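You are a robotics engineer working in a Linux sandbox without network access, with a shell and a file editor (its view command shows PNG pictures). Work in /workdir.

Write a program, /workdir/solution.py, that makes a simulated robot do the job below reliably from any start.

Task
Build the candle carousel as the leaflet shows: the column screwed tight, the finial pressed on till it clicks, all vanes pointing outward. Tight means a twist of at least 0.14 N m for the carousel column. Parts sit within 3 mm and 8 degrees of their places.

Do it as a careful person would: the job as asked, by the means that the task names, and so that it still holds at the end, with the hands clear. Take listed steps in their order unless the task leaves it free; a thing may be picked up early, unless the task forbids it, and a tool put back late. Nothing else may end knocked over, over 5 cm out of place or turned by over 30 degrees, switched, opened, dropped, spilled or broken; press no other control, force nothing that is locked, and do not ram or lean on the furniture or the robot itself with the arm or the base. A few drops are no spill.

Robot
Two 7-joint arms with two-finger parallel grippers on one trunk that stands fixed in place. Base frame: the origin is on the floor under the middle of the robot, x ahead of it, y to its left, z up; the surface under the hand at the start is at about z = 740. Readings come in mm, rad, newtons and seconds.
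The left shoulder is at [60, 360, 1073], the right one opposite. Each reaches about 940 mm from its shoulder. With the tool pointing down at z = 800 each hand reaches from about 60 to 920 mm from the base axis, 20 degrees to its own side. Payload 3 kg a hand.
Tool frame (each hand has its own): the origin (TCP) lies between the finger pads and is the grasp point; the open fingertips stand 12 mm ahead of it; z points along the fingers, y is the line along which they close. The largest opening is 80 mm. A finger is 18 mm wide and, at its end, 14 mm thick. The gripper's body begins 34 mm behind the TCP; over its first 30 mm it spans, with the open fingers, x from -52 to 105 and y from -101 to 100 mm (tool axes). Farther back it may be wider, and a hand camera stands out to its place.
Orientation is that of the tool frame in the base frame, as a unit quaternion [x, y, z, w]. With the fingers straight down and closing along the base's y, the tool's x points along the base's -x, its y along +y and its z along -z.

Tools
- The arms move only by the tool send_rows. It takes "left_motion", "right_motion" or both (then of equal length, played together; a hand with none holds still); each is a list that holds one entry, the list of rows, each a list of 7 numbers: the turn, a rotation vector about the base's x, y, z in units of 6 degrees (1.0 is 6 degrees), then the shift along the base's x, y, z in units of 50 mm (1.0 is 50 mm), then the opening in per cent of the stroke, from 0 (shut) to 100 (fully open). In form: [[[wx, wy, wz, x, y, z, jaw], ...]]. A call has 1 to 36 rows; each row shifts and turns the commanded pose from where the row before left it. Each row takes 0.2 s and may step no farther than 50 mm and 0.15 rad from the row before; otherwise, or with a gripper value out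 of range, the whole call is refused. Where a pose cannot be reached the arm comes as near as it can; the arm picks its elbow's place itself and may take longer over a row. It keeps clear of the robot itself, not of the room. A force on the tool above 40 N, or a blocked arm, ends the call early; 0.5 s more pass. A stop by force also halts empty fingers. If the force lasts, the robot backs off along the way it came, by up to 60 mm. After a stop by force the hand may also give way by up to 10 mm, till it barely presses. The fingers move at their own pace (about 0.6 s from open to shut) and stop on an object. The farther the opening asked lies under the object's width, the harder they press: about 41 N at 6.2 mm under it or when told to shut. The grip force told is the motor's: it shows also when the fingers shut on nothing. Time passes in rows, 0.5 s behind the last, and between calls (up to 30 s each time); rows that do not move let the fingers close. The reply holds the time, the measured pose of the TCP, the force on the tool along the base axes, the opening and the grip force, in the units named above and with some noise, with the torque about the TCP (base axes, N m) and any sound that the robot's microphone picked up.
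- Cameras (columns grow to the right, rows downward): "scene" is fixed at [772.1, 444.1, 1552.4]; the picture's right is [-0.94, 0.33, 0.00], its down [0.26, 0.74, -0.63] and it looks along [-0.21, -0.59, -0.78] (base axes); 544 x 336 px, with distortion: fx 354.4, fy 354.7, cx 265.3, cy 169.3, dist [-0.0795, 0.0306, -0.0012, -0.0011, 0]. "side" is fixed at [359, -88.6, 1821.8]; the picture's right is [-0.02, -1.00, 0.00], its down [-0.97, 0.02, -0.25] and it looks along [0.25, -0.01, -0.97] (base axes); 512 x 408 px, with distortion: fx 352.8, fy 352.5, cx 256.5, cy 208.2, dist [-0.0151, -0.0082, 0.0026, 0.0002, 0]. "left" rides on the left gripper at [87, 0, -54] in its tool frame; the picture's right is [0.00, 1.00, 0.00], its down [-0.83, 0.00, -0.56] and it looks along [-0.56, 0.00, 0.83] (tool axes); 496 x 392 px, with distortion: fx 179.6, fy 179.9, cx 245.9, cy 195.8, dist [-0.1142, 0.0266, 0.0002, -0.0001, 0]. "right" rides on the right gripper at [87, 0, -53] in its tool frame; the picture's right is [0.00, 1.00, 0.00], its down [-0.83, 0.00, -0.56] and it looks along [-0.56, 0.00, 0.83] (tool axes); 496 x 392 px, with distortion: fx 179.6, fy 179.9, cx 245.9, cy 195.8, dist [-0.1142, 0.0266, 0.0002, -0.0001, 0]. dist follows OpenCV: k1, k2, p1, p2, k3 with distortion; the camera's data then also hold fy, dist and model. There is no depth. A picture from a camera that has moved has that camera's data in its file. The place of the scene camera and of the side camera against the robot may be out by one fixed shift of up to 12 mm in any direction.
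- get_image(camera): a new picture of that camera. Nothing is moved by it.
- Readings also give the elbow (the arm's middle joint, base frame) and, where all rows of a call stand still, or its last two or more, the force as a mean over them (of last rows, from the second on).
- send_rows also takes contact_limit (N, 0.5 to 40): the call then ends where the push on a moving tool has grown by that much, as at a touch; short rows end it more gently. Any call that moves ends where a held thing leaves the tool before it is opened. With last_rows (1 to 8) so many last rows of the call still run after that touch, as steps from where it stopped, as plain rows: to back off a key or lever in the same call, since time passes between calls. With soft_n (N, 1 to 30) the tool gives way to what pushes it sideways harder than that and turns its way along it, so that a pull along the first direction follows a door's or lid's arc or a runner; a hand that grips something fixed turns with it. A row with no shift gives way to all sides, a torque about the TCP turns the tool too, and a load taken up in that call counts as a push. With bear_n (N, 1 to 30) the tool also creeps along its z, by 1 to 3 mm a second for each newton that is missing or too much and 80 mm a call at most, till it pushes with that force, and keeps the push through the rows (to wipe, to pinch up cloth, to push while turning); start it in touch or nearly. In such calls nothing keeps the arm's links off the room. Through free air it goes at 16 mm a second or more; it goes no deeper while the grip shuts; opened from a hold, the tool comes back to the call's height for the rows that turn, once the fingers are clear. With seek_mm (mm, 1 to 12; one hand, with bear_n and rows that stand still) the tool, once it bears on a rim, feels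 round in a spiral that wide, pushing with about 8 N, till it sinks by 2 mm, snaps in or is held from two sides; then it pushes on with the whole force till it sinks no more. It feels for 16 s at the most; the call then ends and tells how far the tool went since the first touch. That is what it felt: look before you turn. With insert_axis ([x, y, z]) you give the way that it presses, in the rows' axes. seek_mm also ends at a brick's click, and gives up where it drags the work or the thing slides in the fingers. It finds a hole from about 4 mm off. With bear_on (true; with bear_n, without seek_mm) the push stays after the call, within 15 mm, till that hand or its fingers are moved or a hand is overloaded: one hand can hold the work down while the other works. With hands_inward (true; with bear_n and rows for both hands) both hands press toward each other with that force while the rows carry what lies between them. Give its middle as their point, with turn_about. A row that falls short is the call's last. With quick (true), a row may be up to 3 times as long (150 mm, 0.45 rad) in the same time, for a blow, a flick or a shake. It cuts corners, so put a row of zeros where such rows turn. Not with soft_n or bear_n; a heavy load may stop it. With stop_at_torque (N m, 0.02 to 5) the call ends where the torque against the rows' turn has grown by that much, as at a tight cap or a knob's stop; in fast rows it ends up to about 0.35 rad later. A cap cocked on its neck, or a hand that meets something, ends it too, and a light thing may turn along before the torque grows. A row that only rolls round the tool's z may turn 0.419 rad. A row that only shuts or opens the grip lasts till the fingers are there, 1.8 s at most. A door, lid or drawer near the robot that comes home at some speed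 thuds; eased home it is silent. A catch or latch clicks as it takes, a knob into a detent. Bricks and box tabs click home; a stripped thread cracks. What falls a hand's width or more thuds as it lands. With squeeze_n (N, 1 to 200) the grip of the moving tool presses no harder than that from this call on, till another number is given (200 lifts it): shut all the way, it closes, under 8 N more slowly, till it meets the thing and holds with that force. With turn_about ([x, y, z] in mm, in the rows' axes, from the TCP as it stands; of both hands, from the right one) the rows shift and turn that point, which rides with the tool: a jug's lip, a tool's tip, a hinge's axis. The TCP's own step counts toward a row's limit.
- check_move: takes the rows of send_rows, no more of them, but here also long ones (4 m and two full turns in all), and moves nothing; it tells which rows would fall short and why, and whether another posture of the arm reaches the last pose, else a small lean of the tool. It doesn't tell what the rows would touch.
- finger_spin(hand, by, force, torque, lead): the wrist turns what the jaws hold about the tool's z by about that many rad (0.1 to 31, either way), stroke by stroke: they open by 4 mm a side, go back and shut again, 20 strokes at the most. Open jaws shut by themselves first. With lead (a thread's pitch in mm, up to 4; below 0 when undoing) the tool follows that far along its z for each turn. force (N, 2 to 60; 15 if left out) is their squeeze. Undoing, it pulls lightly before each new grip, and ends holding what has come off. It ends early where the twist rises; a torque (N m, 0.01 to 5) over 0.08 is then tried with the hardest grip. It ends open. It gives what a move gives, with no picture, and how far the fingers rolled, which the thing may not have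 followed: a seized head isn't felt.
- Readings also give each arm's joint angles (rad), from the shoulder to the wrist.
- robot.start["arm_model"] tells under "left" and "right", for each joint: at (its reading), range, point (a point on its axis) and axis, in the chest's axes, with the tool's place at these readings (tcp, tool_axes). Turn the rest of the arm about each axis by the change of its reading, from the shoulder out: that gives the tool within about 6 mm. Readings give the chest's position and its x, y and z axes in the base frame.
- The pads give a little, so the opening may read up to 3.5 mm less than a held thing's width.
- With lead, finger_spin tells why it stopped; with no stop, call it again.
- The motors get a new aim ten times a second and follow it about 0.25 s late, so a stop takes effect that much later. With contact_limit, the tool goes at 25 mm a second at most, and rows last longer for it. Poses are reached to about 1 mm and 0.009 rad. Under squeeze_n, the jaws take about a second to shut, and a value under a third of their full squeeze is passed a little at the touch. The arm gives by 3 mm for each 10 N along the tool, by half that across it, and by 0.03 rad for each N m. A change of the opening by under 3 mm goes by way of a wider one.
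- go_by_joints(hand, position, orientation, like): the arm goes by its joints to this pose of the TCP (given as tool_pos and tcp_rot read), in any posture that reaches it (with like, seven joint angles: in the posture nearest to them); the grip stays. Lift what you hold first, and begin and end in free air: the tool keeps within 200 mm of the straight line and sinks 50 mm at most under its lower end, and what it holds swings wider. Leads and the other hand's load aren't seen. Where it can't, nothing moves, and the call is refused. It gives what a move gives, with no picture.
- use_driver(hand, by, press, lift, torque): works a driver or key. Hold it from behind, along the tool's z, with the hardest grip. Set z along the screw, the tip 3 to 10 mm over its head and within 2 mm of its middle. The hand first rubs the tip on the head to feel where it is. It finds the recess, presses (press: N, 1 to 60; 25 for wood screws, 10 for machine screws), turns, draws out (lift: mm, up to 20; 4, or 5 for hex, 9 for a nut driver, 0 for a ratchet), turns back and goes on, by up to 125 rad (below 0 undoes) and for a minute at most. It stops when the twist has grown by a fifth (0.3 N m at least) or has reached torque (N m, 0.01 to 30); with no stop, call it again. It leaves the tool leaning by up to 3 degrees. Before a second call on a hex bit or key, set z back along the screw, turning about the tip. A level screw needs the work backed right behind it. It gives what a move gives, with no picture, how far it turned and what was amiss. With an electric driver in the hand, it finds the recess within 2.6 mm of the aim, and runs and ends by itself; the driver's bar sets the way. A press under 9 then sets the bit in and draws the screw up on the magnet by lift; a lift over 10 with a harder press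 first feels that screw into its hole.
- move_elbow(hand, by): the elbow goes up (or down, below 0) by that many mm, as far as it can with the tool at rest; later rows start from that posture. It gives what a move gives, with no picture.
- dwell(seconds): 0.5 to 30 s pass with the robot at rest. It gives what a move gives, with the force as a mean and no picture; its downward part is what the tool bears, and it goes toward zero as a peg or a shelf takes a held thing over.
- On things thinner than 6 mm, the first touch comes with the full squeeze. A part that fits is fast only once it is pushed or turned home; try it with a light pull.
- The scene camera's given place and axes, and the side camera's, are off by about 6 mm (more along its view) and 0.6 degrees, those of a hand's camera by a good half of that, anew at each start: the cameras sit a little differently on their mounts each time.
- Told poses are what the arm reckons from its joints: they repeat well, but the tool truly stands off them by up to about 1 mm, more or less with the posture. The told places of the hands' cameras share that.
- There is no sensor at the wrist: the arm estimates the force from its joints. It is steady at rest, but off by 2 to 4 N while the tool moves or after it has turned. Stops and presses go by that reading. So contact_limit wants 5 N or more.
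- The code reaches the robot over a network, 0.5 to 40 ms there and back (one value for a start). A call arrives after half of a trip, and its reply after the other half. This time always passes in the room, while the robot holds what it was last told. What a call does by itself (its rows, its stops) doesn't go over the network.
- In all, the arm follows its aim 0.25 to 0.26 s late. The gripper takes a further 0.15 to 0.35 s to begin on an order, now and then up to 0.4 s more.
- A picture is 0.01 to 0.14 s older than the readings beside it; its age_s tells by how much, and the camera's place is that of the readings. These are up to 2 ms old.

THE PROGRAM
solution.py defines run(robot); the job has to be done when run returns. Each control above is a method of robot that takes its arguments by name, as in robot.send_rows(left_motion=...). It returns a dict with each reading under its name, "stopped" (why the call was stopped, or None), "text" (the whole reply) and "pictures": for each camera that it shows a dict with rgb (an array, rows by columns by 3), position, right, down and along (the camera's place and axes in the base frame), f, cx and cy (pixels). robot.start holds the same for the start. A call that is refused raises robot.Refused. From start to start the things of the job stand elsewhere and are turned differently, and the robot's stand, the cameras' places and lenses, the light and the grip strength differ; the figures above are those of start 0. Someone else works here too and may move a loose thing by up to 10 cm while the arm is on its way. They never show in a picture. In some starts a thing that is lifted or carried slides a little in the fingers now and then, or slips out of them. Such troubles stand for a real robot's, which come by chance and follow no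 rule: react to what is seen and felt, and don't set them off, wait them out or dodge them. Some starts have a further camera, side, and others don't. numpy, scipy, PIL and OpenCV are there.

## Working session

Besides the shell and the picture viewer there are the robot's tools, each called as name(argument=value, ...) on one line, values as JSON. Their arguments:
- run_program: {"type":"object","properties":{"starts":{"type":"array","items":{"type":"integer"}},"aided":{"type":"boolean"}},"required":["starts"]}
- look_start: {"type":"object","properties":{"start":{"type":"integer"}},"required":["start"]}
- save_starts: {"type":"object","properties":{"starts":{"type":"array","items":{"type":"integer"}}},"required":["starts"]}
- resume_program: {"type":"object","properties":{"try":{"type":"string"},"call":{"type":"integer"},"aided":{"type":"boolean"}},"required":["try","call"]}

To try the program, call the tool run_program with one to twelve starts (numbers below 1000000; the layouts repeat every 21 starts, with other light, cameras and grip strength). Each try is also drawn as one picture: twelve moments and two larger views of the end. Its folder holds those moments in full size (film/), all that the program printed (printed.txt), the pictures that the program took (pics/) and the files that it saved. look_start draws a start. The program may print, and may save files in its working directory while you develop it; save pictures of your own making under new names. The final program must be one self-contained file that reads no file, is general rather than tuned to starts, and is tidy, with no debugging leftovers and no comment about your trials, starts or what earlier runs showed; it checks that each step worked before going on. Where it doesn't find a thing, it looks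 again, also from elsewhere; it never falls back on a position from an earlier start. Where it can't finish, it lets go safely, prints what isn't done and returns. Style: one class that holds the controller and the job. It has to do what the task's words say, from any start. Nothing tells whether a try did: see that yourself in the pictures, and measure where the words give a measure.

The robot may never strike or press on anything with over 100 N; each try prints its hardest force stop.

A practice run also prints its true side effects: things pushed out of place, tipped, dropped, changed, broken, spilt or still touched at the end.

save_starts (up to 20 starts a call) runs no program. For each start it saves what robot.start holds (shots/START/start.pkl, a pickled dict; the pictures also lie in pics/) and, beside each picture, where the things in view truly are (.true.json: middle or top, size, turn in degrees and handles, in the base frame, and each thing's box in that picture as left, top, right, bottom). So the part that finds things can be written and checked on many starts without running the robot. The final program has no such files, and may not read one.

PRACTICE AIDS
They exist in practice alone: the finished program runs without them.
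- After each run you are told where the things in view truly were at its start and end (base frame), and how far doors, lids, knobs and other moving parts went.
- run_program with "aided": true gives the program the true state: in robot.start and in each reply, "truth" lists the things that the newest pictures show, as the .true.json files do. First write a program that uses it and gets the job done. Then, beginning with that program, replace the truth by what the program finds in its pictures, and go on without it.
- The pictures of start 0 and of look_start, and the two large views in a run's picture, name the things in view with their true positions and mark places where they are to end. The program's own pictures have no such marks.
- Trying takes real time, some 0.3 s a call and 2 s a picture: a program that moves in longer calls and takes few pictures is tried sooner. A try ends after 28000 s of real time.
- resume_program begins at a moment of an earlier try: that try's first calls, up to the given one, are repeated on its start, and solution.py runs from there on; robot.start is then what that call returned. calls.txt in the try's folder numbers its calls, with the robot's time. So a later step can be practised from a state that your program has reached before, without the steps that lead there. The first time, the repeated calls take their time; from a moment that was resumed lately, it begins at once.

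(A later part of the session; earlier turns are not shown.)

View /workdir/v/a.png

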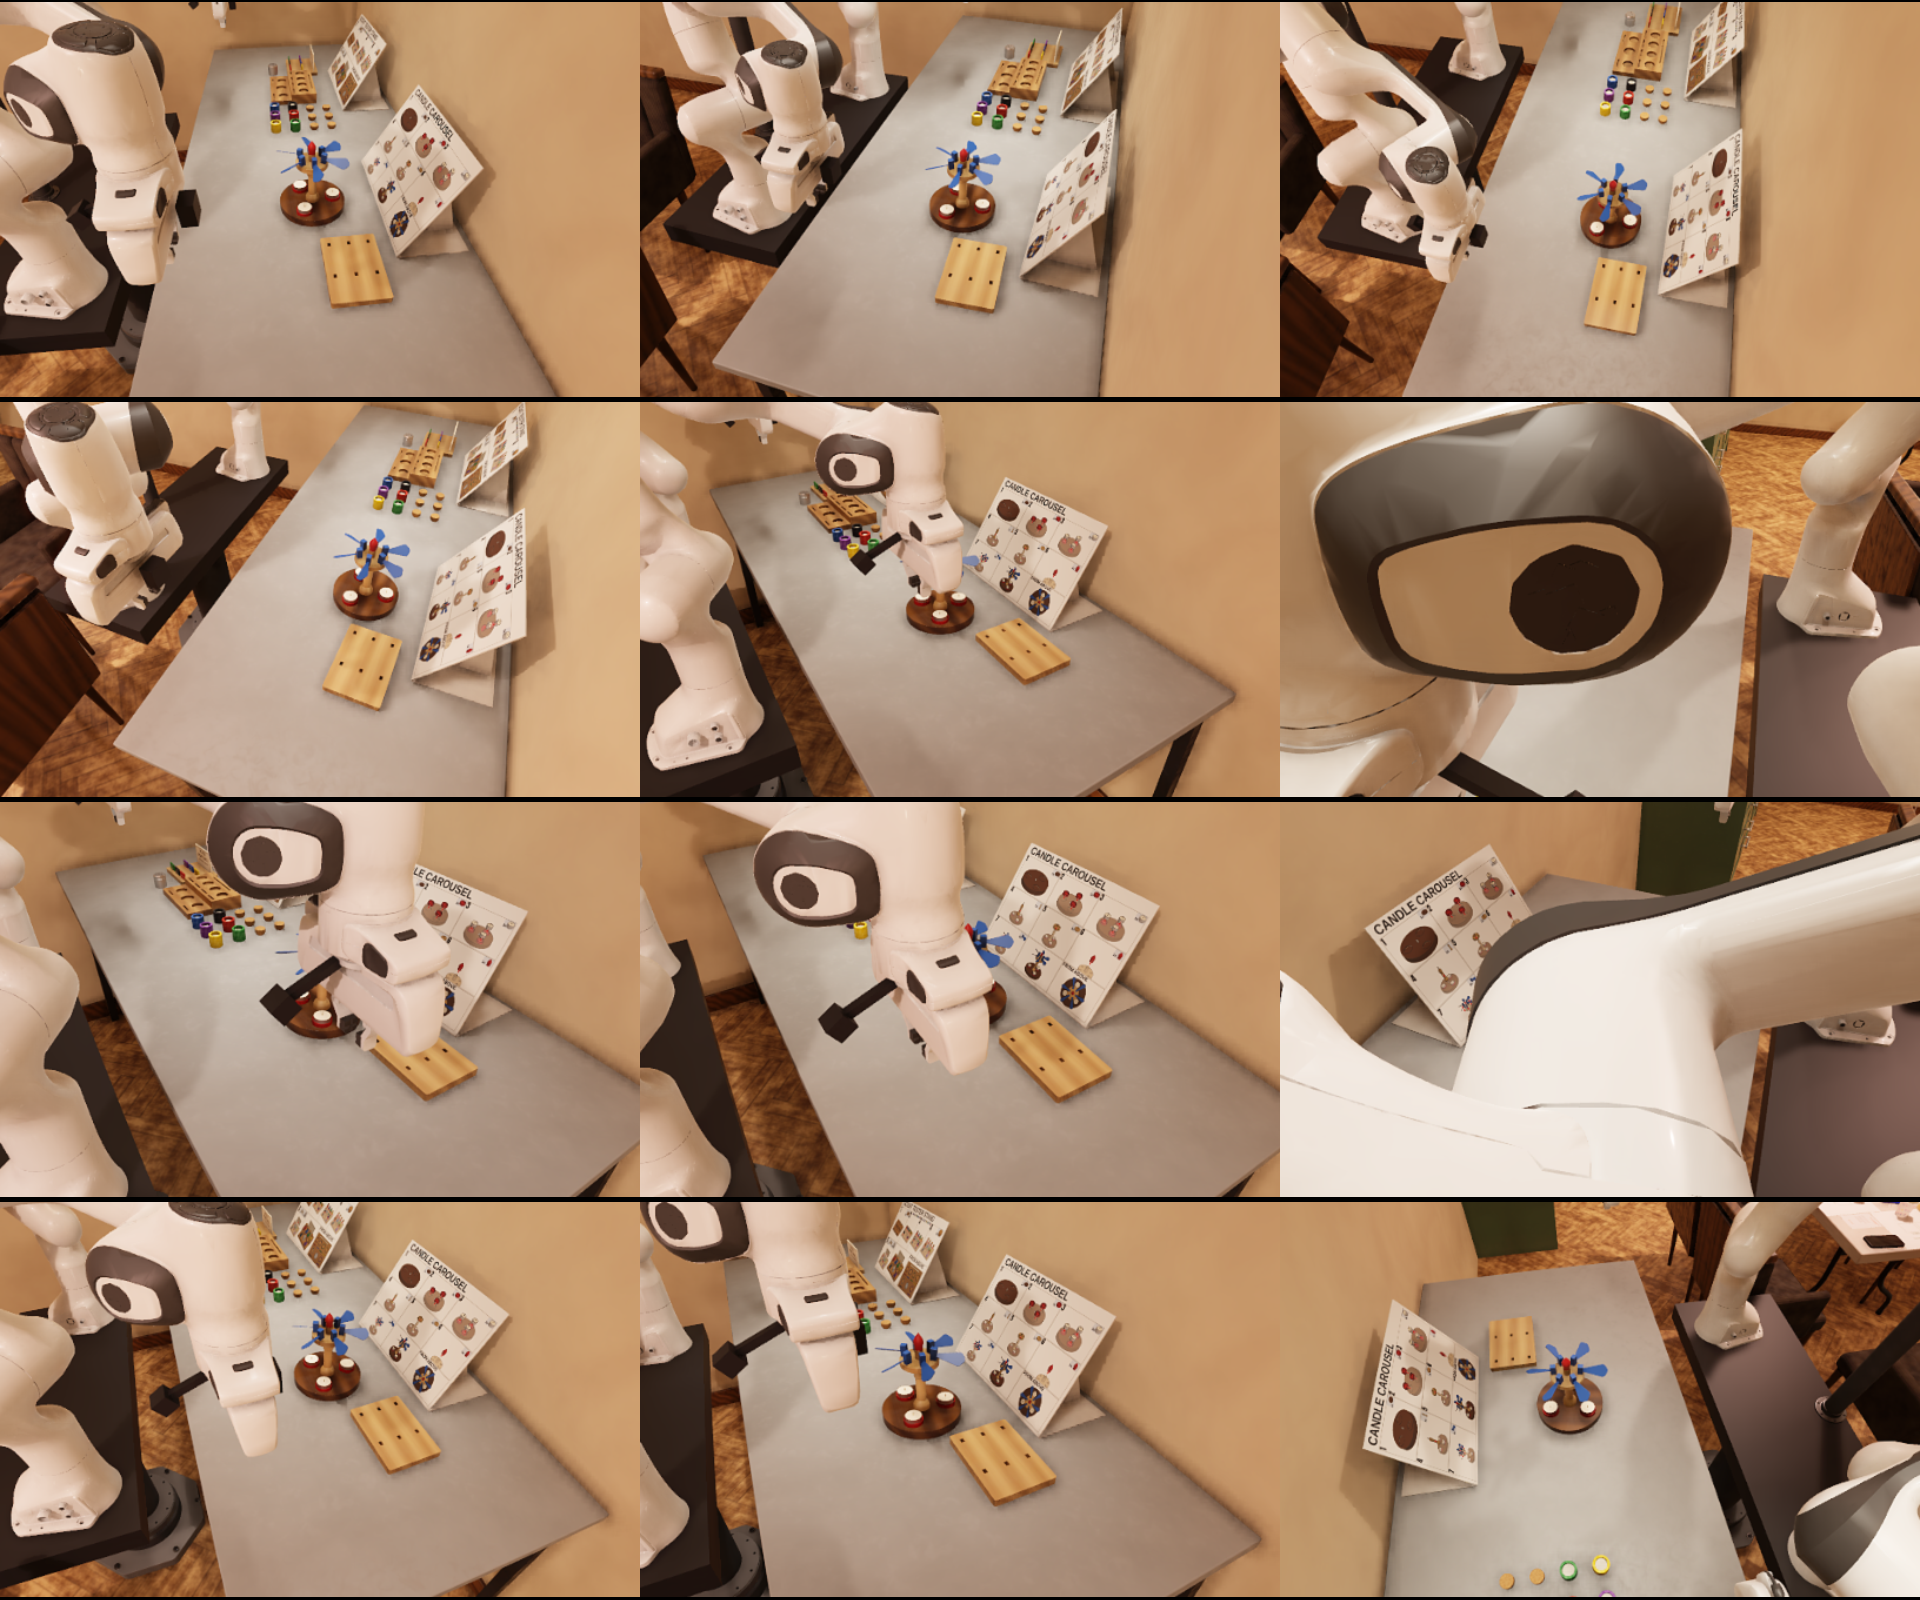

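View /workdir/runs/032_start107/film.png

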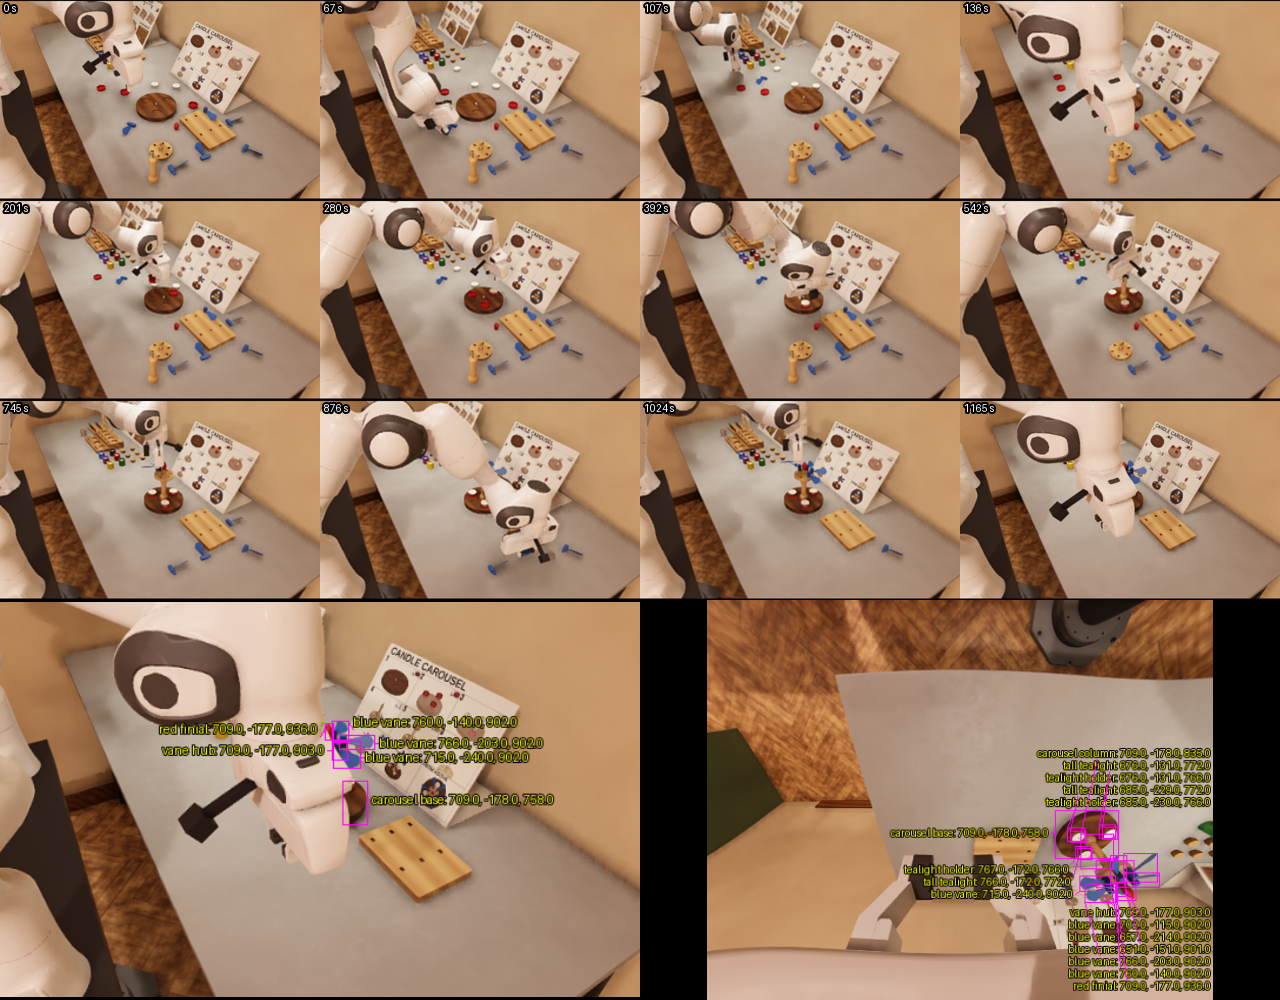

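```bash
cd /workdir && cmp solution.py bak/final_c.py && echo same && wc -l solution.py && ls
```

```text
same
2052 solution.py
__pycache__
a.py
b.py
bak
build.sh
c1.py
cache
cal.pkl
chk.py
core.py
dev.py
dev2.py
dv.py
e.py
e1.py
e10.py
e11.py
e12.py
e2.py
e3.py
e4.py
e5.py
e6.py
e7.py
e8.py
e9.py
ed.py
g.py
lib_truth.py
m1.py
m2.py
m3.py
m4.py
m5.py
m6.py
m7.py
m8.py
mk.py
mont.py
o1.txt
o2.txt
off.py
p1.py
p2.py
p3.py
pics
q.py
q2.py
q3.py
runs
shots
show.py
solution.py
src
st.py
start0
sv.py
t1.py
t2.py
t3.py
t4.py
t4s.sh
t5.py
t6.py
t7.py
tr.sh
v
vlib.py
x_drop.py
x_noroom.py
x_vanes.py
xh.py
xlib.py
```

```bash
cd /workdir && cat tr.sh && ./tr.sh 031_start92 rolled 220 | head -60
```

```text
#!/bin/bash
# tr.sh run [grep pattern]: compact trace
for r in $(ls -d runs/$1/ 2>/dev/null || ls -d runs/$1*/); do echo "== $r"; sed -e 's/stopped in row \([0-9]*\) (\(left\|right\) hand): /r\1 /' -e 's/the force on the tool changed by as much as was asked.*  \[/TOUCH [/' -e 's/\([^ ]\)  */\1 /g' -e 's/\[ /[/g' $r/trace.txt | grep -v TOUCH | grep -E "${2:-.}" | cut -c1-${3:-170}; done
== runs/031_start92/
 252 368 rolled 1.2 z 880.3 -0.7 F 1.0 tz -0.32 [(758.0, 174.0), (839.0, 137.0)]
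 260 378 rolled 4.5 z 880.4 -0.7 F -0.6 tz -0.47 [(758.0, 174.0), (839.0, 22.0)]
 270 390 rolled 4.6 z 881.3 -0.3 F 1.6 tz -0.34 [(758.0, 174.0), (839.0, -94.0)]
 278 400 rolled 4.6 z 879.3 -0.7 F -2.9 tz -0.29 [(758.0, 174.0), (838.0, 158.0)]
 287 410 rolled 4.6 z 877.8 -0.4 F -2.5 tz -0.53 [(758.0, 173.0), (838.0, 35.0)]
 296 421 rolled 4.6 z 878.0 -0.8 F -3.0 tz -0.43 [(758.0, 173.0), (837.0, -83.0)]
 304 431 rolled 4.6 z 877.9 -0.7 F -0.3 tz -0.37 [(758.0, 173.0), (837.0, 162.0)]
 315 443 rolled 4.6 z 876.7 -0.4 F 2.5 tz -0.34 [(758.0, 174.0), (837.0, 34.0)]
 324 455 rolled 3.6 z 876.5 -1.1 F 2.6 tz -0.39 [(758.0, 173.0), (836.0, -93.0)]
 336 467 rolled 1.5 z 876.1 -0.7 F 7.7 tz -0.11 [(758.0, 173.0), (836.0, -180.0)]
 348 478 rolled 0.3 z 876.4 -0.2 F 8.6 tz 0.00 [(758.0, 173.0), (836.0, 163.0)]
 350 480 rolled 0.3 z 876.2 -0.2 F 7.7 tz -0.14 [(758.0, 173.0), (836.0, 145.0)]
 352 481 rolled 0.3 z 876.3 +0.1 F 6.0 tz -0.07 [(758.0, 173.0), (836.0, 128.0)]
 354 483 rolled 0.3 z 876.2 -0.1 F 6.9 tz -0.10 [(758.0, 173.0), (836.0, 111.0)]
 356 484 rolled 0.3 z 876.1 -0.1 F 6.8 tz -0.21 [(758.0, 173.0), (836.0, 94.0)]
 358 486 rolled 0.3 z 876.0 -0.1 F 8.1 tz -0.20 [(758.0, 173.0), (835.0, 77.0)]
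 360 487 rolled 0.3 z 875.9 -0.1 F 7.6 tz -0.39 [(758.0, 173.0), (835.0, 59.0)]
 362 489 rolled 0.3 z 875.8 -0.1 F 6.9 tz -0.52 [(758.0, 173.0), (835.0, 42.0)]
 364 490 rolled 0.3 z 875.6 -0.2 F 5.3 tz -0.81 [(758.0, 173.0), (835.0, 25.0)]
 366 492 rolled 0.3 z 875.4 -0.2 F 7.0 tz -0.97 [(758.0, 173.0), (835.0, 8.0)]
 368 494 rolled 0.3 z 875.2 -0.2 F 6.3 tz -1.13 [(758.0, 173.0), (835.0, -10.0)]
 370 495 rolled 0.3 z 875.1 -0.1 F 6.0 tz -1.37 [(758.0, 173.0), (835.0, -27.0)]
 372 497 rolled 0.3 z 874.8 -0.3 F 5.5 tz -1.51 [(758.0, 173.0), (835.0, -44.0)]
 374 498 rolled 0.3 z 874.6 -0.2 F 6.2 tz -1.70 [(758.0, 173.0), (835.0, -61.0)]
 376 500 rolled 0.3 z 874.5 -0.1 F 5.2 tz -2.02 [(758.0, 173.0), (835.0, -78.0)]
 378 502 rolled 0.3 z 874.4 -0.1 F 6.3 tz -2.16 [(758.0, 173.0), (835.0, -95.0)]
 387 512 rolled 0.3 z 877.0 -0.1 F 9.7 tz 0.04 [(758.0, 173.0), (835.0, -112.0)]
 389 514 rolled 0.3 z 876.7 -0.3 F 7.5 tz -0.10 [(758.0, 173.0), (835.0, -129.0)]
 391 515 rolled 0.3 z 876.5 -0.2 F 8.2 tz 0.03 [(758.0, 173.0), (835.0, -146.0)]
 393 517 rolled 0.3 z 876.3 -0.2 F 7.5 tz -0.07 [(758.0, 173.0), (835.0, -163.0)]
 395 518 rolled 0.3 z 875.6 -0.7 F 7.2 tz -0.33 [(758.0, 173.0), (835.0, -173.0)]
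 397 520 rolled 0.3 z 875.2 -0.4 F 6.1 tz -0.72 [(758.0, 173.0), (835.0, 176.0)]
 399 522 rolled 0.3 z 874.4 -0.8 F 3.4 tz -0.70 [(758.0, 173.0), (835.0, 176.0)]
 408 531 rolled 0.3 z 875.7 -0.8 F 5.7 tz -0.20 [(758.0, 172.0), (835.0, 175.0)]
 410 532 rolled 0.3 z 874.5 -1.2 F 3.8 tz -0.29 [(758.0, 170.0), (835.0, 172.0)]
 412 534 rolled 0.3 z 874.0 -0.5 F 3.4 tz -0.09 [(758.0, 169.0), (835.0, 171.0)]
```

```bash
cd /workdir && grep -n "def " solution.py | sed -n 1,200p
```

```text
54:def unit(v):
59:def norm(v):
63:def wrap(angle, period=2 * np.pi):
67:def turn(vector):
74:def shift(*vector):
81:def frame(origin, z, y):
90:def apply(pose, points):
94:def difference(start, end):
99:def fingers_down(point, yaw=0.0, pitch=0.0):
104:def heading(vector):
108:def bearing(yaw):
112:def viewpoint(place, distance, yaw, elevation):
118:def likeliest(misses):
127:def in_work_area(points):
132:def without(things, *some):
138:def box(x, y, z):
142:def lathe(*profile, sides=36):
148:def thin(points, spacing):
153:def along(start, end, step):
158:def solid(corners, step=2.5):
179:def engraving(corners, step=2.0):
185:def grasps(role, tip, approach, closing, width, play=8, spins=1, sides=(1,), leans=(0,), cost=0.0):
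195:def from_above(depth, width, play=8, leans=(0, -7, 7, -14, 14, -22, 22, -32, 32), cost=0.0):
199:def from_below(depth, width):
203:def from_beside(height, width, leans=(0, -20, 20)):
209:def vane_grasps():
219:def pinch(pose, genes, square):
245:def shape(name, tint, solids, tinted=None, marks=(), fold=0, rests=(np.eye(4),), falls=(), holds=(), contrast=None):
263:def spread(points, count):
332:def gripper(opening):
344:def gripper_skin(opening):
349:def gaps(tool, opening, points, load=None, floor=TABLE):
363:def approach(option, points):
370:def fitting(kind, hold, width, role, margin=1.5):
377:def layings(kind, hold, width):
386:def grounded(kind, attitude):
392:def stands_in_hand(hold):
398:def apart(kind, one, other):
406:def project(view, points):
418:def onto_level(view, pixels, height):
426:def sample(image, pixels, outside=0.0, method=cv2.INTER_LINEAR):
433:def ramp(value, low, high):
437:def tints(rgb):
462:def screened(eye, points, part, grow):
476:def strongest_edges(view, edges, reach, tint):
503:    def __init__(self, robot):
526:    def pose(self, hand):
531:    def joints(self, hand):
534:    def opening(self, hand):
537:    def call(self, control, **arguments):
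546:    def move(self, control, hand, reached, /, **arguments):
562:    def forward(self, hand, joints):
576:    def shoulder(self, hand):
579:    def overreach(self, hand, *tools):
584:    def solve(self, hand, goal, seed, relax=False):
606:    def strain(self, hand, joints):
614:    def postures(self, hand, goal):
624:    def rows(self, hand, rows, **options):
633:    def line(self, hand, goal, speed=150, **options):
640:    def settle(self, hand, goal, speed=60):
650:    def grip(self, hand, opening, squeeze=200):
654:    def swing(self, hand, goal, joints):
673:    def develop(self, hand, picture):
686:    def look(self, hand):
689:    def calibrate(self, hand, view):
709:    def square_cameras(self, views, things):
734:    def blinds(self, view, ignored):
738:    def in_sight(self, view, points, ignored=None):
747:    def edges(self, thing, view):
772:    def fit(self, thing, views, slack, reaches=(6, 6, 3, 3, 1.5, 1.5), axes=np.eye(3), helpers=()):
804:    def judge(self, thing, views):
823:    def covered(self, view, things=()):
836:    def beyond_table(self, view):
843:    def misfit(self, kind, poses, fields):
855:    def clues(self, kind, views, area, tumbled):
882:    def discover(self, kind, views, area, tumbled, misses):
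904:    def is_borne(self, thing):
911:    def best_match(self, kind, seeds, fields, tumbled):
946:    def steadied(self, match, views):
964:    def try_reversed(self, thing, views, slack):
978:    def climb(self, cost, poses, pivot, stride, effort):
993:    def find_leaflet(self, views):
998:        def cost(poses, step):
1017:    def map_table(self, views):
1041:    def obstacles(self, hand, *ignored, alone=False):
1049:    def load(self, hand):
1056:    def arm_gap(self, hand, joints, points):
1064:    def choose(self, hand, options, points, further=None, margin=0):
1070:        def guess(option):
1099:    def detours(self, hand, pose, posture, floor):
1109:    def route(self, hand, goal, joints, floor, margin):
1114:        def room(posture):
1119:        def free(posture):
1123:        def clear(start, end):
1158:    def travel(self, hand, goal, joints, floor=TABLE + 75):
1168:    def is_parked(self, hand):
1171:    def park(self, hand):
1176:    def brink(self, points):
1180:    def free_spots(self):
1196:    def riders(self, thing):
1201:    def pointers(self, thing):
1206:    def shove(self, thing, pose):
1215:    def loose(self, *kinds):
1219:    def slack(self, thing):
1231:    def glimpse(self, thing, views, slack):
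1241:    def locate(self, thing, views, slack):
1246:    def orient(self, thing, views, most=180):
1251:        def agreement(angle):
1260:    def overview(self, twist):
1270:    def lacking(self, kind):
1275:    def gather(self, kind, views):
1291:    def explain_clutter(self):
1295:    def survey(self, twist=0.0):
1315:    def peer(self, thing, earlier):
1338:    def search(self, thing):
1342:        def area(points):
1367:    def find_carousel(self):
1384:    def reseat(self):
1391:    def audit(self):
1402:    def sits(self, place, views, slack):
1405:    def recheck(self, place):
1414:    def verify(self, thing):
1423:    def supply(self, kind):
1434:    def glance(self, hand, *offsets):
1446:    def hands_near(self, thing):
1449:    def grasp_options(self, thing, grasps):
1457:    def close_in(self, hand, thing, grasp):
1479:    def take(self, hand, thing, option):
1505:    def lose(self, hand):
1511:    def check_hold(self, hand):
1518:        def match(way, length, slack, handicap):
1535:    def rack_under(self, thing):
1542:    def sees_resting(self, hand, thing):
1549:    def pick(self, hand, thing, option):
1563:    def let_go(self, hand, play, back=55):
1572:    def put_down(self, hand):
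1591:    def lower(self, hand):
1596:    def lifting_options(self, thing, grasps):
1604:    def breed_pinches(self, hand, thing, points):
1622:    def set_aside(self, thing):
1634:    def pass_on(self, giver, role):
1651:        def taking(option):
1668:    def list_places(self):
1670:        def add(kind, on, offset):
1682:    def seat(self, place):
1685:    def next_place(self):
1693:    def seating(self, hand, place, hold, width):
1702:    def passes(self, hand, kind, hold, role):
1708:    def plan_pick(self, hand, thing, place, points):
1712:        def further(option):
1733:    def make_room(self):
1743:    def fetch(self, parts, place):
1766:    def is_seated(self, thing, place, high=5):
1776:    def entered(self, thing):
1785:    def on_carousel(self, thing):
1790:    def sight(self, hand, place):
1802:    def insert(self, hand, place):
1811:        def goal(height, probe=(0, 0)):
1814:        def height():
1817:        def enters(probe):
1827:        def check_clear(below):
1854:    def roll(self, hand, angle, step, **options):
1858:    def screw(self, hand, place, free):
1867:        def room(way):
1871:        def press(depth):
1904:    def regrip(self, thing):
1917:    def index_hub(self, hand, place):
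1921:        def turned(angle):
1936:    def confirm(self, hand, place):
1953:    def press_home(self, thing, place):
1960:    def adopt(self, thing, place):
1968:    def mount(self, place):
1992:    def occupy(self, place, thing):
1996:    def recover(self):
2006:    def work(self):
2021:    def build(self):
2032:    def attempt(self, step, *arguments):
2042:    def withdraw(self):
2051:def run(robot):
```

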